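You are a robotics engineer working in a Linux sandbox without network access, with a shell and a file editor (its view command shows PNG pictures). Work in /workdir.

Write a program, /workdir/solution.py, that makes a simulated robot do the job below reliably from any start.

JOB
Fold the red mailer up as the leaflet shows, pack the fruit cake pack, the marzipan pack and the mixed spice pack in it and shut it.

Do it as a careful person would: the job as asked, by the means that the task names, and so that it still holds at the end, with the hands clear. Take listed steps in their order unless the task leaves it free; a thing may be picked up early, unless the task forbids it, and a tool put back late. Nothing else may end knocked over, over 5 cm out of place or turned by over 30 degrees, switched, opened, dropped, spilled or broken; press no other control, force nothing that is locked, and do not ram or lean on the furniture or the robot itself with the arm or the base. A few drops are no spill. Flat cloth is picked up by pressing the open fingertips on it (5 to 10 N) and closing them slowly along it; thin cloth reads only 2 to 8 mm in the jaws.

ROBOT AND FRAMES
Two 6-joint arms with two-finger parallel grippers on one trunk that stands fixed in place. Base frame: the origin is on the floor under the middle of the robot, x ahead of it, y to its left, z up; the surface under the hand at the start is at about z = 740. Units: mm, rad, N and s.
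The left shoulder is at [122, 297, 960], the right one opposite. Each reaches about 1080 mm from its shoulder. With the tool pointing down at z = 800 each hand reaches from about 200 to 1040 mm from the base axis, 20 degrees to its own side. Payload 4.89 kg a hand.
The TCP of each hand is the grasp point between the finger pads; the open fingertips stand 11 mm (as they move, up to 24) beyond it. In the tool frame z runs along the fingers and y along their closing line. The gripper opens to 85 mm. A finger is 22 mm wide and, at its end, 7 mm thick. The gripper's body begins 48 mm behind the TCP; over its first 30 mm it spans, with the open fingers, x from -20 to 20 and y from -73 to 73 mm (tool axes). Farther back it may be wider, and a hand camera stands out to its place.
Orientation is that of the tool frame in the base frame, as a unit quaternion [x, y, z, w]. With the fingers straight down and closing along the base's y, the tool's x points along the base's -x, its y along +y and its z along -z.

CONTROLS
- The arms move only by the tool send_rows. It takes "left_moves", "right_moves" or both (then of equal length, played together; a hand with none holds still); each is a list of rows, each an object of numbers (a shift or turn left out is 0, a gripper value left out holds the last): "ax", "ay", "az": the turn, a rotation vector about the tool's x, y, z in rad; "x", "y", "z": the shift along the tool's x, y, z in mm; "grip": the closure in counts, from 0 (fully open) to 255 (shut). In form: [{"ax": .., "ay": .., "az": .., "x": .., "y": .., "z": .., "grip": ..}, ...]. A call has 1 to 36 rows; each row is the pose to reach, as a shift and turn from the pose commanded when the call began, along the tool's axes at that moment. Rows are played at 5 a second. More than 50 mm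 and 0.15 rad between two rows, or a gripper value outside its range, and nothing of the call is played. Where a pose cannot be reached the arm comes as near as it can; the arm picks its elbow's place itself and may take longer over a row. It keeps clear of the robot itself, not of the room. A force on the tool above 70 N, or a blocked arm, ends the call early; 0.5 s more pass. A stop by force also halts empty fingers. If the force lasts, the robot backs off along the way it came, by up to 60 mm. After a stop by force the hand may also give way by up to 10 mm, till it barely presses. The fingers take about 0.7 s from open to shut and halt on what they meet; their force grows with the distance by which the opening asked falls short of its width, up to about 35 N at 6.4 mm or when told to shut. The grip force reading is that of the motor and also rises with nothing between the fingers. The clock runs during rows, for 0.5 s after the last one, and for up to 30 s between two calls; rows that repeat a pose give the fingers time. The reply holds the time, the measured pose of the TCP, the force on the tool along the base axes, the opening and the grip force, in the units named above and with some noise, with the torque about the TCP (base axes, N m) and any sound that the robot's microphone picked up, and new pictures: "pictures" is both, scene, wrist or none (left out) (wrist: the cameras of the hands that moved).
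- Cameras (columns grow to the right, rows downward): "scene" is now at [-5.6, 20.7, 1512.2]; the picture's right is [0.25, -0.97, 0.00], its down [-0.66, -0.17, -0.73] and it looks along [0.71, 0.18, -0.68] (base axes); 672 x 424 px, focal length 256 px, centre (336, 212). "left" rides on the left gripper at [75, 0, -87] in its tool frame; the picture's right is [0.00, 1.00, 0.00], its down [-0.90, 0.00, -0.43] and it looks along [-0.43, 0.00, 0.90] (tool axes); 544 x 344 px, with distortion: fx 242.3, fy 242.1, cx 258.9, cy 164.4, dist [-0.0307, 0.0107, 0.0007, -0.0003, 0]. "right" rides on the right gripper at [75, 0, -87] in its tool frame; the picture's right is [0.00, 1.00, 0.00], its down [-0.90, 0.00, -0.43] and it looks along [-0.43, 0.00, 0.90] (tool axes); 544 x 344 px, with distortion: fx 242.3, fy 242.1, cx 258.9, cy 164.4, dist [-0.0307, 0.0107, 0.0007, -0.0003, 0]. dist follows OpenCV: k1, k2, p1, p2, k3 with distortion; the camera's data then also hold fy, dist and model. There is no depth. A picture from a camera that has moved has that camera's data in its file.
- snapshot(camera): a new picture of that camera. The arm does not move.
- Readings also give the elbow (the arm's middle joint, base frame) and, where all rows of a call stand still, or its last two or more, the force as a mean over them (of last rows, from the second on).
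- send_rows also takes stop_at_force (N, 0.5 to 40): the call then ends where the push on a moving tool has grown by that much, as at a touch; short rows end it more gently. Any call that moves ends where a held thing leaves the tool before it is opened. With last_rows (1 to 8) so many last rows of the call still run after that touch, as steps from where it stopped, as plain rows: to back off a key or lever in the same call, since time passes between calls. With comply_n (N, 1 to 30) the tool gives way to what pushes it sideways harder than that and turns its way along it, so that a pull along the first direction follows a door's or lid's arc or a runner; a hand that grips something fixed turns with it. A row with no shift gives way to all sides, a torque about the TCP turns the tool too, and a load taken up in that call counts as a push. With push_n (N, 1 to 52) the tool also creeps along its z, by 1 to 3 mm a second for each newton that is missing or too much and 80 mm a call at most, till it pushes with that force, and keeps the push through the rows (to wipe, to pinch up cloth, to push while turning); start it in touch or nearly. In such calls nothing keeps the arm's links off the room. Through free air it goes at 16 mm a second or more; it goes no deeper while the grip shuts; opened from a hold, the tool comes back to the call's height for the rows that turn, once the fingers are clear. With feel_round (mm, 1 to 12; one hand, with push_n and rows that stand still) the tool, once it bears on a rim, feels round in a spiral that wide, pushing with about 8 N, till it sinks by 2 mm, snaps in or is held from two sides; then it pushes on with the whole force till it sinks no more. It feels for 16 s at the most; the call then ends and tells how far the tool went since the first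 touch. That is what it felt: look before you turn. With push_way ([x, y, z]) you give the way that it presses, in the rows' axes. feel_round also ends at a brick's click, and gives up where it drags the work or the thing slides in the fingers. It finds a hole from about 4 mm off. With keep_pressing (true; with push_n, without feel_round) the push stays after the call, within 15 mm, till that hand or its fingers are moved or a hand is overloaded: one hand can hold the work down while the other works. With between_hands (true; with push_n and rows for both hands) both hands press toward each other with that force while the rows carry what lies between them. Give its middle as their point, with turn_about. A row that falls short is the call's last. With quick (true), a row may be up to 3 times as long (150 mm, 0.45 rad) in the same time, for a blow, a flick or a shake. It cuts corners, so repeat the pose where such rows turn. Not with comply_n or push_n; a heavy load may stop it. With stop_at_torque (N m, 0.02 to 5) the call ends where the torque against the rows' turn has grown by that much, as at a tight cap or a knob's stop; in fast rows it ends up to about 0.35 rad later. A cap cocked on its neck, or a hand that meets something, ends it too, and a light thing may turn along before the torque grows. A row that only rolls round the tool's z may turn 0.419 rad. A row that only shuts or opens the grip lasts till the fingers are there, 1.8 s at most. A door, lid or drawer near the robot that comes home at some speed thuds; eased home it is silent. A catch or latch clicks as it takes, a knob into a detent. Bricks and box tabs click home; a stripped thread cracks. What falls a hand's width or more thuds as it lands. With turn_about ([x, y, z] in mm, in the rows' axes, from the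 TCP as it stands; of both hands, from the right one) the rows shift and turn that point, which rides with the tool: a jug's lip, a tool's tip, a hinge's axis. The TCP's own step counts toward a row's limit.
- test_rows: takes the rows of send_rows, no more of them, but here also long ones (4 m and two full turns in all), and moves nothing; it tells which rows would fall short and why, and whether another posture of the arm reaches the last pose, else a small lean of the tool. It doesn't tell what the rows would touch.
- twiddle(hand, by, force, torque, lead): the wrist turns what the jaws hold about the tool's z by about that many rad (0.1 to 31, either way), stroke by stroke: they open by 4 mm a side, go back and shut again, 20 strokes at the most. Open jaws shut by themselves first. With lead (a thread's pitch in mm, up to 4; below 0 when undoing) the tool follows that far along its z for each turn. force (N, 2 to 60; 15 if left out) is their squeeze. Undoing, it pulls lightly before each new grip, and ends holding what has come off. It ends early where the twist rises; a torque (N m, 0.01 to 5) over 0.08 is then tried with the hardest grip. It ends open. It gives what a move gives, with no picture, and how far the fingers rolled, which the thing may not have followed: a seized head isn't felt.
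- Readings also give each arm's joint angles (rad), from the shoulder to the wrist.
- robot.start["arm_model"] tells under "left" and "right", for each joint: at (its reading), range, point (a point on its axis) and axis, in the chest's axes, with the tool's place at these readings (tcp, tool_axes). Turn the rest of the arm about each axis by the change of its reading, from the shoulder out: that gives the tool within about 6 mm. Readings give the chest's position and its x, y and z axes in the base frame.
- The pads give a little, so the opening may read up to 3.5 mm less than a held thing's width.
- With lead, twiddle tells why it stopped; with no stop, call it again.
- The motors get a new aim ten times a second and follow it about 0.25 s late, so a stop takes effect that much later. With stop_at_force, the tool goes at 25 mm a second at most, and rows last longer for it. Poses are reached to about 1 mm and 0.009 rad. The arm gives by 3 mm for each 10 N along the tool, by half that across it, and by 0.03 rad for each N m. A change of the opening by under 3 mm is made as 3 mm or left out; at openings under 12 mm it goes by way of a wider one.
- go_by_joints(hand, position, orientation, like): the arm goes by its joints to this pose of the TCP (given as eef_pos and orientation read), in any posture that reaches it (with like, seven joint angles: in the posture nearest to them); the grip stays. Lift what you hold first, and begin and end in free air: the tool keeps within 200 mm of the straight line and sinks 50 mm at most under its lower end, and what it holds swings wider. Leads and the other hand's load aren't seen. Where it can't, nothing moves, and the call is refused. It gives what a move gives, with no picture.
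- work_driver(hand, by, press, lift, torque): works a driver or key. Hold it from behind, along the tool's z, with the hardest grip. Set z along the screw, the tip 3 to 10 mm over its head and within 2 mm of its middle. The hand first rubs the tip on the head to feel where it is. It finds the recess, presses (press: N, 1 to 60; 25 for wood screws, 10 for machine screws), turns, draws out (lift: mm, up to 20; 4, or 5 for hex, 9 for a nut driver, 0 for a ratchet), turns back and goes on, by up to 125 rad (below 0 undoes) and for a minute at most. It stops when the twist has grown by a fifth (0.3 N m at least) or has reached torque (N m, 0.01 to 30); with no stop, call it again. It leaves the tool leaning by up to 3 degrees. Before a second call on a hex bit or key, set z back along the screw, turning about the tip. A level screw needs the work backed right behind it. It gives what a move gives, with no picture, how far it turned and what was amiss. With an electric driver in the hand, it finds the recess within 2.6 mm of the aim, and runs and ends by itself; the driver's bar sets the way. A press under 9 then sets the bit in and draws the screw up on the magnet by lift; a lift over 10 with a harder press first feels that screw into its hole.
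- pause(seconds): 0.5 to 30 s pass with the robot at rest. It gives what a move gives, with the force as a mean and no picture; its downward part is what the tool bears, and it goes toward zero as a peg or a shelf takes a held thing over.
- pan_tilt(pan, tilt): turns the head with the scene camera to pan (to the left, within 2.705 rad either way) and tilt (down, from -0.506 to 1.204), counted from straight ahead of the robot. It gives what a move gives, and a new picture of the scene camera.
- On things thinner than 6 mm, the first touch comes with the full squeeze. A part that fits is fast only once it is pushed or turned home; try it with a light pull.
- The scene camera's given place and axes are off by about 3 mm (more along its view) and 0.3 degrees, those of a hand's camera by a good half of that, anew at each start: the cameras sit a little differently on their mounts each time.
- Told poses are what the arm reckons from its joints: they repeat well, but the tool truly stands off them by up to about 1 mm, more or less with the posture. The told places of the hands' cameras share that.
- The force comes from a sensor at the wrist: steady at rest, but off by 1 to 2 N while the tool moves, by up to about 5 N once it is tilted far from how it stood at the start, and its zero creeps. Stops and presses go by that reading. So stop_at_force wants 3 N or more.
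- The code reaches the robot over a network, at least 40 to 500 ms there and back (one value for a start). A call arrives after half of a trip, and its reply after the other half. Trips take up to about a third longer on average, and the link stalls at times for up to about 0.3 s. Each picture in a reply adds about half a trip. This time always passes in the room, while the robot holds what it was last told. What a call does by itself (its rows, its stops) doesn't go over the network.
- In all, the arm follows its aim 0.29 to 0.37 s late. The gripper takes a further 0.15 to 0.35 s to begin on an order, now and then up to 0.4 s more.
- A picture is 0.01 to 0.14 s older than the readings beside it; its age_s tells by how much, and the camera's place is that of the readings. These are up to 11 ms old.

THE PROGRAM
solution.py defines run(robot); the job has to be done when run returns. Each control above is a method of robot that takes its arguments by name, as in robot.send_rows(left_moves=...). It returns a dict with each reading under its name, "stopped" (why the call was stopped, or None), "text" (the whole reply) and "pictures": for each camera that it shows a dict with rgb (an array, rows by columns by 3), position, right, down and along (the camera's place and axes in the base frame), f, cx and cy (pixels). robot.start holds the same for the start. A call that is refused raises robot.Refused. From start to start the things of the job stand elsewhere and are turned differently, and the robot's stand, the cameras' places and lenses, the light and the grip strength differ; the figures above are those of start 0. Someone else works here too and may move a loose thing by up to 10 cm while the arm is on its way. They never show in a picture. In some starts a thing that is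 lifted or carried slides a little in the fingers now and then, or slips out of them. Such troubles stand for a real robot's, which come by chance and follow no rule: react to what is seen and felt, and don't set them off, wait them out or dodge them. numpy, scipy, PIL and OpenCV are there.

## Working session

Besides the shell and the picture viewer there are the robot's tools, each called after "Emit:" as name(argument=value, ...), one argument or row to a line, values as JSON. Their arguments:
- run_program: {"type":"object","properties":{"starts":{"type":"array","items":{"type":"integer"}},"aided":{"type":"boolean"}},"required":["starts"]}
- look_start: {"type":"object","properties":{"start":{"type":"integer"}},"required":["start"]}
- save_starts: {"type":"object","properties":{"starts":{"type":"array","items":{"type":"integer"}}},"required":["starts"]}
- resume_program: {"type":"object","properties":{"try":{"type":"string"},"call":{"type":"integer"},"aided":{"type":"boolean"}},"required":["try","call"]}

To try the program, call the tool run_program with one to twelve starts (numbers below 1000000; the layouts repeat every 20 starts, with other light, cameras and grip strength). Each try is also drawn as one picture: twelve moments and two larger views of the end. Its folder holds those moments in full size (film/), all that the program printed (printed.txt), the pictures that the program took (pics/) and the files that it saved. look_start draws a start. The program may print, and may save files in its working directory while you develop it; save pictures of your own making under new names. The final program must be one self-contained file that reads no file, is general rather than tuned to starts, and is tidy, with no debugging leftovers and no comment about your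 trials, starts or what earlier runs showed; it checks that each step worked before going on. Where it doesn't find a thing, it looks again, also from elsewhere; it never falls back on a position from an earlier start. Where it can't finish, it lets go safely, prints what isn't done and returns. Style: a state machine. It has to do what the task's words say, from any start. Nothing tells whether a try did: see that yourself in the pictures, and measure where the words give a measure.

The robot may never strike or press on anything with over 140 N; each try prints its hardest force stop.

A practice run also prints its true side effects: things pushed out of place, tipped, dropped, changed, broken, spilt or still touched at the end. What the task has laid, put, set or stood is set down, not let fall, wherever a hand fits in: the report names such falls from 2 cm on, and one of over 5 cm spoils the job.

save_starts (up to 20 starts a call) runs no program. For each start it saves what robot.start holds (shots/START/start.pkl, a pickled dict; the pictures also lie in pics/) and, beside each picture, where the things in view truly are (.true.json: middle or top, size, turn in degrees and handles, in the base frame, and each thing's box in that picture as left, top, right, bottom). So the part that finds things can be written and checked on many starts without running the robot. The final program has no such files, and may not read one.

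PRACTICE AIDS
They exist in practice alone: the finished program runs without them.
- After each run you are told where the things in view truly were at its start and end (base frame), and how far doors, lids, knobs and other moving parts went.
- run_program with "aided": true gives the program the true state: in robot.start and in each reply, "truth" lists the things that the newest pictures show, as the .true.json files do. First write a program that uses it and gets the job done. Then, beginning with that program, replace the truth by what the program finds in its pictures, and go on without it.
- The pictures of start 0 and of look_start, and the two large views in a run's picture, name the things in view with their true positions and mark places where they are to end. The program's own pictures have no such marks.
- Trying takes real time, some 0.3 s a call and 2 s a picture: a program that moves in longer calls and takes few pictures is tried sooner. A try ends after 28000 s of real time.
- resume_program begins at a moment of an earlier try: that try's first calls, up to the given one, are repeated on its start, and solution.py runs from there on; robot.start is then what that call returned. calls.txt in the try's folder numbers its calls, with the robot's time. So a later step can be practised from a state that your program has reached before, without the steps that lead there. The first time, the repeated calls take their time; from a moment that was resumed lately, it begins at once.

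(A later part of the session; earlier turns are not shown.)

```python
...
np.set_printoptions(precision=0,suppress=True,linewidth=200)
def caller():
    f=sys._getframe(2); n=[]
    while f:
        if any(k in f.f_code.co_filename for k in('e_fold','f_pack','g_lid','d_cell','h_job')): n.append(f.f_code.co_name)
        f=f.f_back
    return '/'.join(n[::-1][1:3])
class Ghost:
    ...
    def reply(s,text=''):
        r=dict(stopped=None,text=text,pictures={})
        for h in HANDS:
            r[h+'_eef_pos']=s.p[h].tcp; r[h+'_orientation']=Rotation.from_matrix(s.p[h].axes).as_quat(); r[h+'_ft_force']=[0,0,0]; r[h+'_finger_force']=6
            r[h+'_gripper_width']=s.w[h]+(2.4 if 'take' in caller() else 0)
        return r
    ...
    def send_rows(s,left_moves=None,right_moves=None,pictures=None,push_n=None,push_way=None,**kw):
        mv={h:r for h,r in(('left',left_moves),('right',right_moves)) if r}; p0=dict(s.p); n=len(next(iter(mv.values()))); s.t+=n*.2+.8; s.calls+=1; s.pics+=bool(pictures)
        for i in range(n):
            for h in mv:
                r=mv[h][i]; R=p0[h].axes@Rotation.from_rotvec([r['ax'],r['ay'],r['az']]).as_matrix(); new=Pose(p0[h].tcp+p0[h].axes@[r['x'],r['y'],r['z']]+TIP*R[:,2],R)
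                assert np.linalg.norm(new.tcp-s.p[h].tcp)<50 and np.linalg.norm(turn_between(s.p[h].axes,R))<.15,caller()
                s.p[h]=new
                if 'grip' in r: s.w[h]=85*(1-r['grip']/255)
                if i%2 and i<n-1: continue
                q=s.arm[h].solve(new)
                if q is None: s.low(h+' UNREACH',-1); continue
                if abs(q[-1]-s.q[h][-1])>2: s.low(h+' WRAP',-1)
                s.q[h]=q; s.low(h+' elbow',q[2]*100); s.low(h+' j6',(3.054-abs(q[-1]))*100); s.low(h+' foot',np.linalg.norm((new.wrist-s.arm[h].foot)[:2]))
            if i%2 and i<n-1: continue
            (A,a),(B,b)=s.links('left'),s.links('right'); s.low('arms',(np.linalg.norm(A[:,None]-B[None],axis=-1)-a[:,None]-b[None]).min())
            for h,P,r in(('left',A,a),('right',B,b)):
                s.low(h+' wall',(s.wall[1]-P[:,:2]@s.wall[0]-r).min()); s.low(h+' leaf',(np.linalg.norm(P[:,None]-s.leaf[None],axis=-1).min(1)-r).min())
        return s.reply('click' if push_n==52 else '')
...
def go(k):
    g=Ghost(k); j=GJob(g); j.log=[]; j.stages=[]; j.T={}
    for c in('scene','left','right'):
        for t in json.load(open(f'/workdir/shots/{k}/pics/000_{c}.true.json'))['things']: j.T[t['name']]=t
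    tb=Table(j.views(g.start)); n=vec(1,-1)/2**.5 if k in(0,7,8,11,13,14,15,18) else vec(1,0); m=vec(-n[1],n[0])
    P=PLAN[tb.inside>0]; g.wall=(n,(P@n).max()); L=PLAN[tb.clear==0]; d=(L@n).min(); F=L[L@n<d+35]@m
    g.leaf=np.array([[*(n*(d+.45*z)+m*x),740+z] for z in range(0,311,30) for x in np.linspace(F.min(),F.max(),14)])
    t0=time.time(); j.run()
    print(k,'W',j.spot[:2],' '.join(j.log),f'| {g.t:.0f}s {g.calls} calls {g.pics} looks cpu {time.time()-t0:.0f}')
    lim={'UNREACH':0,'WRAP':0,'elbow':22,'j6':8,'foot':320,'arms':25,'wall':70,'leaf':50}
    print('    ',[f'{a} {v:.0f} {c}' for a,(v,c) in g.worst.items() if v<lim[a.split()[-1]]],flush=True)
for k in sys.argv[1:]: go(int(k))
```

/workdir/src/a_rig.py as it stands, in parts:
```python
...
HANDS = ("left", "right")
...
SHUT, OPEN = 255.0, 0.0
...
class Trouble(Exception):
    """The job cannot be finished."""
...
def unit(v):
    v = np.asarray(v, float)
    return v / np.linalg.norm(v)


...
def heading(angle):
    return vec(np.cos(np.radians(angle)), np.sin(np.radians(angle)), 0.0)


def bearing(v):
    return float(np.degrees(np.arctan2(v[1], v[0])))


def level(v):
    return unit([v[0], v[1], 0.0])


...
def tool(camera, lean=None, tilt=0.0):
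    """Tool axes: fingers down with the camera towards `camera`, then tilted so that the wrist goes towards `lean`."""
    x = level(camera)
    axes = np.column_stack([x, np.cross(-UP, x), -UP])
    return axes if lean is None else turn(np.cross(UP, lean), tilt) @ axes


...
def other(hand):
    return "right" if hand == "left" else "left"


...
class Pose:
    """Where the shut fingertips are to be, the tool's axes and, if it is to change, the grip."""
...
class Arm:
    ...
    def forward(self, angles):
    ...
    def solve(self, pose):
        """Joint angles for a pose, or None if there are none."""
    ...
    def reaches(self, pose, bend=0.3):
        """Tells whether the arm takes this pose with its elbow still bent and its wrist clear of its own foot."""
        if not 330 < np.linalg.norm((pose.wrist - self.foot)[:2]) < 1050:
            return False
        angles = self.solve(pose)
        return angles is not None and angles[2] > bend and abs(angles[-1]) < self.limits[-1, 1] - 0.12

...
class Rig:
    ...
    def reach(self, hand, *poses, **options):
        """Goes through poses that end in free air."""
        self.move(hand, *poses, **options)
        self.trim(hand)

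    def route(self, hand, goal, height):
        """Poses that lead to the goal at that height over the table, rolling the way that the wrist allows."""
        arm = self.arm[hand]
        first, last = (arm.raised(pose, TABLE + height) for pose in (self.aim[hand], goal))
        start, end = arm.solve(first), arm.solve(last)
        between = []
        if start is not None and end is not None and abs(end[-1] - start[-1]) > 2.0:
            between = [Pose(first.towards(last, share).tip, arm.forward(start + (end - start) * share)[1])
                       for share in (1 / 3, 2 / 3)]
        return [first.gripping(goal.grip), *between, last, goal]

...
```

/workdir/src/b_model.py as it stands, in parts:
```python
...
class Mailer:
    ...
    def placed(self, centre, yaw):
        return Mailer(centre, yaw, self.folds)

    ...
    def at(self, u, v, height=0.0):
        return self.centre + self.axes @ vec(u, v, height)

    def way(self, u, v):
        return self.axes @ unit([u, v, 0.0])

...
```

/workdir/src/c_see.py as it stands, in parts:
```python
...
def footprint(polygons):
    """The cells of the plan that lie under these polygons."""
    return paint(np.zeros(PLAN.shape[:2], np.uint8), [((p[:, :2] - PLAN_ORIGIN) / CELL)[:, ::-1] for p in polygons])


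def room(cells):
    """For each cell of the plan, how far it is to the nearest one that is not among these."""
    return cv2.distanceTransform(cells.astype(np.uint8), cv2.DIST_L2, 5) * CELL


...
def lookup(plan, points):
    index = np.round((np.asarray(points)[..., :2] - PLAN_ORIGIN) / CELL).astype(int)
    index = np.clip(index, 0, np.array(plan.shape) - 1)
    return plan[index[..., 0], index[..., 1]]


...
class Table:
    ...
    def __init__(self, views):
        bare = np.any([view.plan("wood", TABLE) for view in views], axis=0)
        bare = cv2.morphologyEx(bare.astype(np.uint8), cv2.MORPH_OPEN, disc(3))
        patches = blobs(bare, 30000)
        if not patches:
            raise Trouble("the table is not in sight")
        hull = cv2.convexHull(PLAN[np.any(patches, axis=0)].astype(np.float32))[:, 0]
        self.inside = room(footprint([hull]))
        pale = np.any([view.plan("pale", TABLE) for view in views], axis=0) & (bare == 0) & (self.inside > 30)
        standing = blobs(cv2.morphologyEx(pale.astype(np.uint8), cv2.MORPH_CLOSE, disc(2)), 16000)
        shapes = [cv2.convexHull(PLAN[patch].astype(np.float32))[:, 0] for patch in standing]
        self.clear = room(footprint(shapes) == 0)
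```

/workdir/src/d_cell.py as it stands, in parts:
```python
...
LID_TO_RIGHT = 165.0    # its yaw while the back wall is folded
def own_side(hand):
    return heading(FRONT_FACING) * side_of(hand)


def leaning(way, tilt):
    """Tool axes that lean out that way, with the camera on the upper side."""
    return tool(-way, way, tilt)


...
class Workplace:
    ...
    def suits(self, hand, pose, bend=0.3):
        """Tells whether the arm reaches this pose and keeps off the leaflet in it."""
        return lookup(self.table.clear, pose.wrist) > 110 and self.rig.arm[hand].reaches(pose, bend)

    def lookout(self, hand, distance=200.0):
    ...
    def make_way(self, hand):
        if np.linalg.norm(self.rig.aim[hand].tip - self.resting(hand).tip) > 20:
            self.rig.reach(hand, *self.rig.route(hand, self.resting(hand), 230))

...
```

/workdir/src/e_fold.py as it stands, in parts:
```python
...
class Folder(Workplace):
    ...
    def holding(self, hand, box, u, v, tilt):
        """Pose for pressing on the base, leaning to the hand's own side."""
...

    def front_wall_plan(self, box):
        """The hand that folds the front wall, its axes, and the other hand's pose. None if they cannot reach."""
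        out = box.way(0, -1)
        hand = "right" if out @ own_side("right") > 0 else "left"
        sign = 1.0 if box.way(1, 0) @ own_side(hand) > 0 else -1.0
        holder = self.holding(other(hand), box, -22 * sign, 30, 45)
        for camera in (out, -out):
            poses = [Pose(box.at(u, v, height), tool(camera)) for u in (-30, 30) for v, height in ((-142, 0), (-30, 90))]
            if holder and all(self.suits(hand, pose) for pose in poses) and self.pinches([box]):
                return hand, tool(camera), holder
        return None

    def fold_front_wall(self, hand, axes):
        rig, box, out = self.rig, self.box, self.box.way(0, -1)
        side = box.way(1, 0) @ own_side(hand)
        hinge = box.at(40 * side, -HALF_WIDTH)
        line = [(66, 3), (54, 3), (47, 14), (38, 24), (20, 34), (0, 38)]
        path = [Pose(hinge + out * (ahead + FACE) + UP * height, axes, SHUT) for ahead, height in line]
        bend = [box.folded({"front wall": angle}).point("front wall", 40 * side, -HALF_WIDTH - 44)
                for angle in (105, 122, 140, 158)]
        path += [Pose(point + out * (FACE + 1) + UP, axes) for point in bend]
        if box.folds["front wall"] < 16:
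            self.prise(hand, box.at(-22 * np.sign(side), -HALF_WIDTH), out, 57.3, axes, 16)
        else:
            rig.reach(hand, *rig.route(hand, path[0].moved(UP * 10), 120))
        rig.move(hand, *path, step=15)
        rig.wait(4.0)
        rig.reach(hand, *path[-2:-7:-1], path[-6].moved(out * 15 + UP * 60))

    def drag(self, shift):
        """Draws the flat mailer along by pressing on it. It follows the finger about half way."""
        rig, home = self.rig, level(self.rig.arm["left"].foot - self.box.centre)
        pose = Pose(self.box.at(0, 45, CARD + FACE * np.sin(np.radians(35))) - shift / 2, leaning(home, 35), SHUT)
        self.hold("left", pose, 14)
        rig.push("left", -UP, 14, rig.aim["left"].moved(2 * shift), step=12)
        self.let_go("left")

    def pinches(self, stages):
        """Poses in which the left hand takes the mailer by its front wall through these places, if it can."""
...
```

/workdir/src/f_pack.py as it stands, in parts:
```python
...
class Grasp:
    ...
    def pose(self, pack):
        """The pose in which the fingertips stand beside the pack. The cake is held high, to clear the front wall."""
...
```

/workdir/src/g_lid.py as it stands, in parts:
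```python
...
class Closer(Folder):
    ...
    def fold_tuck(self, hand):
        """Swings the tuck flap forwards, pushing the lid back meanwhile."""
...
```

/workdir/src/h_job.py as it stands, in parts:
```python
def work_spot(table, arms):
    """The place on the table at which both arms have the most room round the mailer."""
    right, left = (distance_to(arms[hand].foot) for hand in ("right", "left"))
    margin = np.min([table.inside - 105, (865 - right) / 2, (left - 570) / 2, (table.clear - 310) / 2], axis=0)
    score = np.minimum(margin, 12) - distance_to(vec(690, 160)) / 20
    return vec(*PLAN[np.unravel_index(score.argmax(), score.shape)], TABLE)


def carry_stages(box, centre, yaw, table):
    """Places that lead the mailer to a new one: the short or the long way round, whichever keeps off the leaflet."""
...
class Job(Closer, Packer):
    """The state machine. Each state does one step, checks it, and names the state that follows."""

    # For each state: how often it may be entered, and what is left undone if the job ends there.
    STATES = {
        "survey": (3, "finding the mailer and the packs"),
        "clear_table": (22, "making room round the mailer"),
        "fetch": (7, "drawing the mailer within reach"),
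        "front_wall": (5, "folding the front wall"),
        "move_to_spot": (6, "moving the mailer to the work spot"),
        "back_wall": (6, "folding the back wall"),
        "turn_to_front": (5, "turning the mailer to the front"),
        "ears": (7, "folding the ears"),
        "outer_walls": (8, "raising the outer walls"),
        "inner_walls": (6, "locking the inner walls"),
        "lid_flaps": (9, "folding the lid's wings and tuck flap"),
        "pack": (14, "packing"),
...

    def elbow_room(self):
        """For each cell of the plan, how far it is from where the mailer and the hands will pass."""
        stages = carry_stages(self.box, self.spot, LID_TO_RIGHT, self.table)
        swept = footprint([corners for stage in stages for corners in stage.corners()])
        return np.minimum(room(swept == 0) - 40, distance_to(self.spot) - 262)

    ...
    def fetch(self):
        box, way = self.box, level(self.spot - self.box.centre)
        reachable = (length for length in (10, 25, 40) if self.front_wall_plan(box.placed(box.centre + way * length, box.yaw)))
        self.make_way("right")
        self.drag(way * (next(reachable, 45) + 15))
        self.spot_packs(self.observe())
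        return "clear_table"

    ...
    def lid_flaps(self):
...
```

```bash
cd /workdir; python3 - <<'EOF'
s=open('dev/ghost.py').read()
s=s.replace("s.w[h]+(2.4 if 'take' in caller() else 0)","s.w[h]+(2.4 if 'take' in caller(9) else 0)").replace("def caller():","def caller(k=4):").replace("n[::-1][1:3]","n[::-1][1:k]")
open('dev/ghost.py','w').write(s)
EOF
(python3 dev/ghost.py 0 1 2 3 4 5 6 7 8 9 > g1.txt 2>&1 &  python3 dev/ghost.py 10 11 12 13 14 15 16 17 18 19 > g2.txt 2>&1; wait); cat g1.txt g2.txt | cut -c1-330
```

```text
The mailer is folded, packed and shut.
0 W [645. 180.] frui:l0/32>[ 620. -215.] marz:l0/0>[365. -25.] mixe:l0/0>[ 505. -165.] drag60 drag55 turn170 turn15 turn116 R R R | 886s 310 calls 35 looks cpu 4
     ['arms -5 lid_flaps/fold_tuck/fork', 'right wall 57 lid_flaps/squeeze_wing']
The mailer is folded, packed and shut.
1 W [705. 120.] marz:l180/0>[650. 565.] mixe:l0/20>[645. 705.] drag60 drag60 drag55 turn-137 turn-27 turn116 L L L | 872s 306 calls 34 looks cpu 4
     ['left j6 4 fetch/drag/let_go', 'right elbow 15 front_wall/look', 'arms -5 lid_flaps/fold_tuck/fork']
The mailer is folded, packed and shut.
2 W [695. 130.] marz:r270/20>[ 880. -200.] mixe:r0/0>[ 635. -235.] drag60 drag55 turn-139 turn116 R R L | 820s 292 calls 32 looks cpu 4
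     ['left j6 2 fetch/drag/let_go', 'arms -5 lid_flaps/fold_tuck/fork', 'right UNREACH -1 clear_table/park/take']
The mailer is folded, packed and shut.
3 W [690. 135.] marz:r0/0>[ 795. -210.] mixe:l180/0>[830. 570.] drag60 drag55 turn-125 turn116 L R L | 820s 292 calls 32 looks cpu 3
     ['left j6 1 fetch/drag/let_go', 'arms -5 lid_flaps/fold_tuck/fork']
Stopped because it did not work in several attempts. Not done: folding the front wall, moving the mailer to the work spot, folding the back wall, turning the mailer to the front, folding the ears, raising the outer walls, locking the inner walls, folding the lid's wings and tuck flap, packing, shutting the lid.
4 W [750.  60.] marz:l270/20>[690. 480.] mixe:l180/0>[795. 555.] drag60 drag60 drag60 drag60 drag60 | 175s 62 calls 10 looks cpu 2
     ['left j6 -6 fetch/drag/let_go']
The mailer is folded, packed and shut.
5 W [745.  65.] marz:l0/0>[685. 520.] mixe:l0/0>[885. 570.] turn-76 turn116 L L L | 777s 276 calls 30 looks cpu 3
     ['left elbow 15 shut/close_lid', 'arms -5 lid_flaps/fold_tuck/fork', 'left UNREACH -1 shut/close_lid']
The mailer is folded, packed and shut.
6 W [705. 120.] marz:l180/0>[870. 600.] mixe:l0/32>[815. 715.] drag60 drag40 turn-137 turn116 L L L | 816s 290 calls 32 looks cpu 3
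     ['left j6 2 fetch/drag/let_go', 'arms -5 lid_flaps/fold_tuck/fork', 'left WRAP -1 clear_table/park/take']
The mailer is folded, packed and shut.
7 W [650. 170.] marz:l180/0>[375.  20.] mixe:r180/0>[ 690. -190.] turn-39 turn116 R L L | 778s 278 calls 30 looks cpu 3
     ['arms -5 lid_flaps/fold_tuck/fork', 'right wall 52 lid_flaps/squeeze_wing', 'right leaf 42 ears/fold_ear']
The mailer is folded, packed and shut.
8 W [640. 185.] frui:l180/0>[ 610. -205.] marz:l0/0>[385. -45.] mixe:l180/0>[ 490. -160.] drag60 drag60 drag60 drag25 turn135 turn116 R R R | 890s 319 calls 36 looks cpu 4
     ['left elbow 17 clear_table/park/take', 'arms -5 lid_flaps/fold_tuck/fork', 'right wall 11 fetch/look']
The mailer is folded, packed and shut.
9 W [700. 125.] marz:l0/0>[640. 530.] mixe:l0/0>[900. 525.] turn-15 turn116 L L L | 782s 279 calls 30 looks cpu 3
     ['arms -5 lid_flaps/fold_tuck/fork']
The mailer is folded, packed and shut.
10 W [700. 125.] marz:l180/0>[875. 650.] mixe:l180/0>[820. 765.] turn-98 turn116 L L L | 782s 278 calls 30 looks cpu 3
     ['left j6 -6 clear_table/park/take', 'arms -5 lid_flaps/fold_tuck/fork', 'left WRAP -1 clear_table/park/take']
Stopped because it did not work in several attempts. Not done: folding the front wall, moving the mailer to the work spot, folding the back wall, turning the mailer to the front, folding the ears, raising the outer walls, locking the inner walls, folding the lid's wings and tuck flap, packing, shutting the lid.
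11 W [655. 165.] frui:l0/0>[900. 530.] marz:l180/0>[ 595. -205.] mixe:r180/0>[ 440. -140.] drag60 drag60 drag60 drag60 drag55 | 202s 76 calls 12 looks cpu 2
     ['left elbow 5 clear_table/look', 'left j6 5 fetch/drag', 'left foot 298 fetch/drag/let_go', 'right wall -26 survey/look', 'left UNREACH -1 clear_table/look']
The mailer is folded, packed and shut.
12 W [700. 125.] frui:l0/0>[825. 700.] marz:r180/0>[ 795. -195.] mixe:r180/0>[ 660. -245.] turn261 turn0 turn116 R R L | 839s 300 calls 33 looks cpu 4
     ['right elbow 20 clear_table/look', 'arms -5 lid_flaps/fold_tuck/fork']
The mailer is folded, packed and shut.
13 W [620. 200.] frui:l180/42>[895. 550.] marz:l180/0>[350.  40.] mixe:l180/0>[ 695. -140.] turn-36 turn116 R L L | 817s 292 calls 32 looks cpu 4
     ['arms -5 lid_flaps/fold_tuck/fork', 'right wall 42 lid_flaps/squeeze_wing']
The mailer is folded, packed and shut.
14 W [655. 170.] frui:l0/0>[375.   0.] marz:l0/0>[ 425. -115.] mixe:l0/0>[ 620. -200.] turn-44 turn116 R R L | 820s 292 calls 32 looks cpu 3
     ['arms -5 lid_flaps/fold_tuck/fork', 'right wall 52 lid_flaps/squeeze_wing']
The mailer is folded, packed and shut.
15 W [660. 165.] frui:l180/42>[375.  -5.] marz:l0/0>[ 435. -125.] mixe:r0/0>[ 570. -190.] turn-90 turn116 R R R | 813s 290 calls 32 looks cpu 3
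     ['arms -5 lid_flaps/fold_tuck/fork', 'right wall 42 lid_flaps/squeeze_wing']
The mailer is folded, packed and shut.
16 W [695. 130.] marz:r180/0>[ 785. -190.] mixe:l180/0>[625. 680.] drag60 marz:r180/0>[ 805. -235.] drag60 drag55 turn-119 turn116 L R L | 865s 310 calls 35 looks cpu 4
     ['left j6 0 fetch/drag/let_go', 'right elbow 6 clear_table/look', 'arms -5 lid_flaps/fold_tuck/fork', 'right UNREACH -1 clear_table/look']
The mailer is folded, packed and shut.
17 W [695. 130.] marz:r180/20>[ 860. -140.] mixe:l0/0>[905. 495.] turn14 turn116 L R L | 787s 280 calls 30 looks cpu 3
     ['right elbow 8 clear_table/look', 'arms -5 lid_flaps/fold_tuck/fork']
The mailer is folded, packed and shut.
18 W [655. 170.] frui:l180/20>[375.   0.] marz:l180/0>[ 555. -190.] mixe:l0/0>[ 440. -115.] turn-52 turn116 R R L | 831s 291 calls 32 looks cpu 3
     ['arms -5 lid_flaps/fold_tuck/fork', 'right wall 45 lid_flaps/squeeze_wing']
The mailer is folded, packed and shut.
19 W [695. 130.] marz:l180/20>[840. 495.] mixe:r0/0>[ 640. -235.] turn-124 turn116 R L L | 774s 276 calls 30 looks cpu 3
     ['arms -5 lid_flaps/fold_tuck/fork']
```

```bash
cd /workdir; python3 - <<'EOF'
def sub(f,*pairs):
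    s=open(f).read()
    for a,b in zip(pairs[::2],pairs[1::2]):
        assert a in s,(f,a); s=s.replace(a,b)
    open(f,'w').write(s)
open('dev/sub.py','w').write('''def sub(f,*pairs):
    s=open(f).read()
    for a,b in zip(pairs[::2],pairs[1::2]):
        assert s.count(a)==1,(f,s.count(a),a); s=s.replace(a,b)
    open(f,'w').write(s)
''')
sub('src/a_rig.py','abs(end[-1] - start[-1]) > 2.0','np.abs(end - start)[3:].max() > 1.0',
'for share in (1 / 3, 2 / 3)]','for share in (0.25, 0.5, 0.75)]')
sub('src/c_see.py','''        self.inside = room(footprint([hull]))
''','''        self.inside = room(footprint([hull]))
        middle, (first, second), angle = cv2.minAreaRect(hull)
        self.back = heading(angle + 90 * (second < first))[:2]
        self.back *= np.sign(self.back @ middle)
        self.depth = (hull @ self.back).max()
''')
sub('src/d_cell.py','''        """Tells whether the arm reaches this pose and keeps off the leaflet in it."""
        return lookup(self.table.clear, pose.wrist) > 110 and self.rig.arm[hand].reaches(pose, bend)
''','''        """Tells whether the arm reaches this pose, and keeps off the leaflet and the wall behind the table in it."""
        arm, table = self.rig.arm[hand], self.table
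        if lookup(table.clear, pose.wrist) < 110 or not arm.reaches(pose, bend):
            return False
        return (arm.forward(arm.solve(pose))[2][:, :2] @ table.back).max() < table.depth - 140
''')
s=open('src/e_fold.py').read(); a=s.index('    def front_wall_plan'); b=s.index('    def fold_front_wall')
s=s[:a]+'''    def front_wall_plan(self, box):
        """The hand that folds the front wall, its axes, and the other hand's pose. None if they cannot reach."""
        out = box.way(0, -1)
        for hand in HANDS:
            sign = 1.0 if box.way(1, 0) @ own_side(hand) > 0 else -1.0
            holder = out @ own_side(hand) > -0.3 and self.holding(other(hand), box, -22 * sign, 30, 45)
            if not holder or level(holder.axes[:, 2]) @ out < -0.35:
                continue
            for camera in (out, -out):
                places = ((-22 * sign, -140, 0), (35 * sign, -140, 0), (35 * sign, -28, 45))
                if all(self.suits(hand, Pose(box.at(*place), tool(camera))) for place in places) and self.pinches([box]):
                    return hand, tool(camera), holder
        return None

'''+s[b:]
open('src/e_fold.py','w').write(s)
sub('src/e_fold.py','''FACE * np.sin(np.radians(35))) - shift / 2, leaning(home, 35), SHUT)''','''FACE * np.sin(np.radians(25))) - shift / 2, tool(home, home, 25), SHUT)''')
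sub('src/h_job.py','table.inside - 105, (865 - right) / 2, (left - 570) / 2,','table.inside - 95, (865 - right) / 2, (left - 570) / 2, (735 - left) / 2,\n                    ',
'''        stages = carry_stages(self.box, self.spot, LID_TO_RIGHT, self.table)
        swept''','''        start = self.within_reach(0) if self.box.folds["front wall"] < 68 else self.box
        stages = [self.box, *carry_stages(start, self.spot, LID_TO_RIGHT, self.table)]
        swept''',
'''    def elbow_room(self):''','''    def within_reach(self, least):
        """The nearest place, at least that far off, at which the hands get at the front wall."""
        box, towards = self.box, bearing(self.spot - self.box.centre)
        for length in range(least, 320, 20):
            for swing in (0, -20, 20, -40, 40, -60, 60) if length else (0,):
                place = box.placed(box.centre + heading(towards + swing) * length, box.yaw)
                steady = lookup(self.table.inside, [place.centre, place.at(0, 52)]).min() > 70
                if (steady or not length) and self.front_wall_plan(place):
                    return place
        raise Trouble("there is no place at which both hands reach the front wall")

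    def elbow_room(self):''',
'''        box, way = self.box, level(self.spot - self.box.centre)
        reachable = (length for length in (10, 25, 40) if self.front_wall_plan(box.placed(box.centre + way * length, box.yaw)))
        self.make_way("right")
        self.drag(way * (next(reachable, 45) + 15))
''','''        shift = self.within_reach(20).centre - self.box.centre
        self.make_way("right")
        self.drag(unit(shift) * min(np.linalg.norm(shift) + 12, 70))
''','"fetch": (7,','"fetch": (9,','"front_wall": (5,','"front_wall": (14,')
EOF
cat > dev/g.sh <<'EOF'
cd /workdir; (python3 dev/ghost.py 0 1 2 3 4 5 6 7 8 9 > g1.txt 2>&1 &  python3 dev/ghost.py 10 11 12 13 14 15 16 17 18 19 > g2.txt 2>&1; wait); cat g1.txt g2.txt | grep -v '^The mailer' | sed "s/'arms -5 lid_flaps.fold_tuck.fork',\?//; s/'right wall [456][0-9] lid_flaps.squeeze_wing',\?//" | grep -v '^ *\[ *\]$' | cut -c1-300
EOF
sed -i "s/s.low('arms',/s.low(('tuck ' if 'fold_tuck' in caller() else '')+'arms',/; s/if v<lim\[a.split()\[-1\]\]/if v<lim[a.split()[-1]] and a!='tuck arms'/" dev/ghost.py; bash dev/g.sh
```

```text
0 W [645. 180.] frui:l0/32>[ 615. -210.] marz:l0/0>[ 440. -130.] mixe:l0/0>[355. -35.] drag70 drag52 turn170 turn15 turn116 R R R | 900s 312 calls 35 looks cpu 7
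     ['arms 3 lid_flaps/swing_wing/fork', ]
1 W [695. 130.] marz:l180/0>[650. 565.] mixe:l0/20>[645. 705.] drag70 drag70 drag32 turn-124 turn-41 turn116 L L L | 884s 306 calls 34 looks cpu 8
     ['arms 3 lid_flaps/swing_wing/fork']
2 W [685. 140.] marz:r270/20>[ 875. -190.] mixe:r0/0>[ 690. -230.] drag70 drag32 turn-139 turn116 R R L | 827s 290 calls 32 looks cpu 5
     ['arms 3 lid_flaps/swing_wing/fork']
3 W [680. 145.] marz:r0/0>[ 790. -200.] mixe:l180/0>[805. 560.] drag52 turn-125 turn116 L R L | 814s 286 calls 31 looks cpu 4
     ['arms 4 lid_flaps/swing_wing/fork']
4 W [730. 125.] marz:r0/0>[ 870. -165.] mixe:l180/0>[685. 555.] drag70 drag70 turn59 turn116 L R L | 844s 295 calls 32 looks cpu 7
     ['arms 3 lid_flaps/swing_wing/fork']
5 W [725. 125.] marz:l0/0>[685. 520.] mixe:l0/0>[885. 570.] turn-76 turn116 L L L | 787s 276 calls 30 looks cpu 4
     ['arms 3 lid_flaps/swing_wing/fork']
6 W [695. 130.] marz:l180/0>[870. 600.] mixe:l0/32>[815. 715.] drag70 turn-137 turn116 L L L | 812s 283 calls 31 looks cpu 4
     ['arms 3 lid_flaps/swing_wing/fork']
7 W [650. 170.] marz:l180/0>[375.  20.] mixe:r180/0>[ 690. -190.] turn-39 turn116 R L L | 783s 278 calls 30 looks cpu 3
     ['arms 3 lid_flaps/swing_wing/fork',  'right leaf 42 ears/fold_ear']
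8 W [640. 185.] frui:l180/0>[ 610. -205.] marz:l0/0>[ 490. -165.] mixe:l180/0>[390. -75.] drag70 drag70 drag32 turn135 turn116 R R R | 909s 313 calls 35 looks cpu 6
     ['arms 3 lid_flaps/swing_wing/fork']
9 W [690. 135.] marz:l0/0>[640. 530.] mixe:l0/0>[900. 525.] turn-15 turn116 L L L | 794s 279 calls 30 looks cpu 4
     ['arms 3 lid_flaps/swing_wing/fork']
10 W [690. 135.] marz:l180/0>[875. 650.] mixe:l180/0>[820. 765.] drag32 turn-98 turn116 L L L | 816s 285 calls 31 looks cpu 4
     ['arms 3 lid_flaps/swing_wing/fork']
11 W [655. 165.] frui:l0/0>[895. 530.] marz:l180/0>[ 605. -215.] mixe:r180/0>[ 435. -165.] drag70 drag70 drag70 drag70 turn86 turn116 R R L | 932s 321 calls 36 looks cpu 8
     ['arms 3 lid_flaps/swing_wing/fork', 'right wall 39 lid_flaps/squeeze_wing']
12 W [690. 135.] frui:l0/0>[820. 700.] marz:r180/0>[ 775. -190.] mixe:r180/0>[ 890. -240.] turn261 turn0 turn116 R R L | 857s 300 calls 33 looks cpu 4
     ['arms 3 lid_flaps/swing_wing/fork']
13 W [620. 200.] frui:l180/42>[895. 550.] marz:l180/0>[350.  40.] mixe:l180/0>[ 695. -140.] turn-36 turn116 R L L | 828s 293 calls 32 looks cpu 4
     ['arms 3 lid_flaps/swing_wing/fork', ]
14 W [655. 170.] frui:l0/0>[375.   0.] marz:l0/0>[ 425. -115.] mixe:l0/0>[ 620. -200.] turn-44 turn116 R R L | 825s 293 calls 32 looks cpu 4
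     ['arms 4 lid_flaps/swing_wing/fork', ]
15 W [660. 165.] frui:l180/42>[375.  -5.] marz:l0/0>[ 435. -125.] mixe:r0/0>[ 570. -190.] turn-90 turn116 R R R | 817s 290 calls 32 looks cpu 4
     ['arms 3 lid_flaps/swing_wing/fork', ]
16 W [685. 140.] marz:r180/0>[ 785. -225.] mixe:l180/0>[870. 590.] drag70 turn-119 turn116 L R L | 816s 286 calls 31 looks cpu 5
     ['arms 3 lid_flaps/swing_wing/fork']
17 W [685. 140.] marz:r180/20>[ 855. -125.] mixe:l0/0>[905. 495.] turn14 turn116 L R L | 799s 280 calls 30 looks cpu 4
     ['arms 3 lid_flaps/swing_wing/fork']
18 W [655. 170.] frui:l180/20>[375.   0.] marz:l180/0>[ 555. -190.] mixe:l0/0>[ 440. -115.] turn-52 turn116 R R L | 833s 291 calls 32 looks cpu 4
     ['arms 3 lid_flaps/swing_wing/fork', ]
19 W [685. 140.] marz:l180/20>[825. 495.] mixe:r0/0>[ 655. -230.] turn-124 turn116 R L L | 782s 276 calls 30 looks cpu 3
     ['arms 3 lid_flaps/swing_wing/fork']
```

```bash
cd /workdir; ls; ls dev; wc -l src/*.py
```

```text
MUJOCO_LOG.TXT
__pycache__
dev
g1.txt
g2.txt
m.png
m_scene.png
pics
runs
shots
solution.py
src
src_old
start0
v1.png
v2.png
aid.py
base.py
c1.py
dbg.py
e1.py
e10.py
e11.py
e12.py
e13.py
e14.py
e15.py
e16.py
e17.py
e18.py
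e19.py
e2.py
e20.py
e21.py
e22.py
e23.py
e24.py
e25.py
e26.py
e27.py
e28.py
e29.py
e3.py
e30.py
e31.py
e32.py
e4.py
e5.py
e6.py
e7.py
e8.py
e9.py
f.sh
g.sh
ghost.py
kin.py
loc.py
look.py
mk.sh
mont.py
old_lid.py
p.sh
plans.py
sim.py
sub.py
t0.py
t1.py
t2.py
t3.py
t4.py
t5.py
t6.py
t7.py
t8.py
t9.py
v1.py
v2.py
vis.py
w1.py
  290 src/a_rig.py
  109 src/b_model.py
  267 src/c_see.py
  102 src/d_cell.py
  244 src/e_fold.py
  166 src/f_pack.py
  122 src/g_lid.py
  332 src/h_job.py
 1632 total
```

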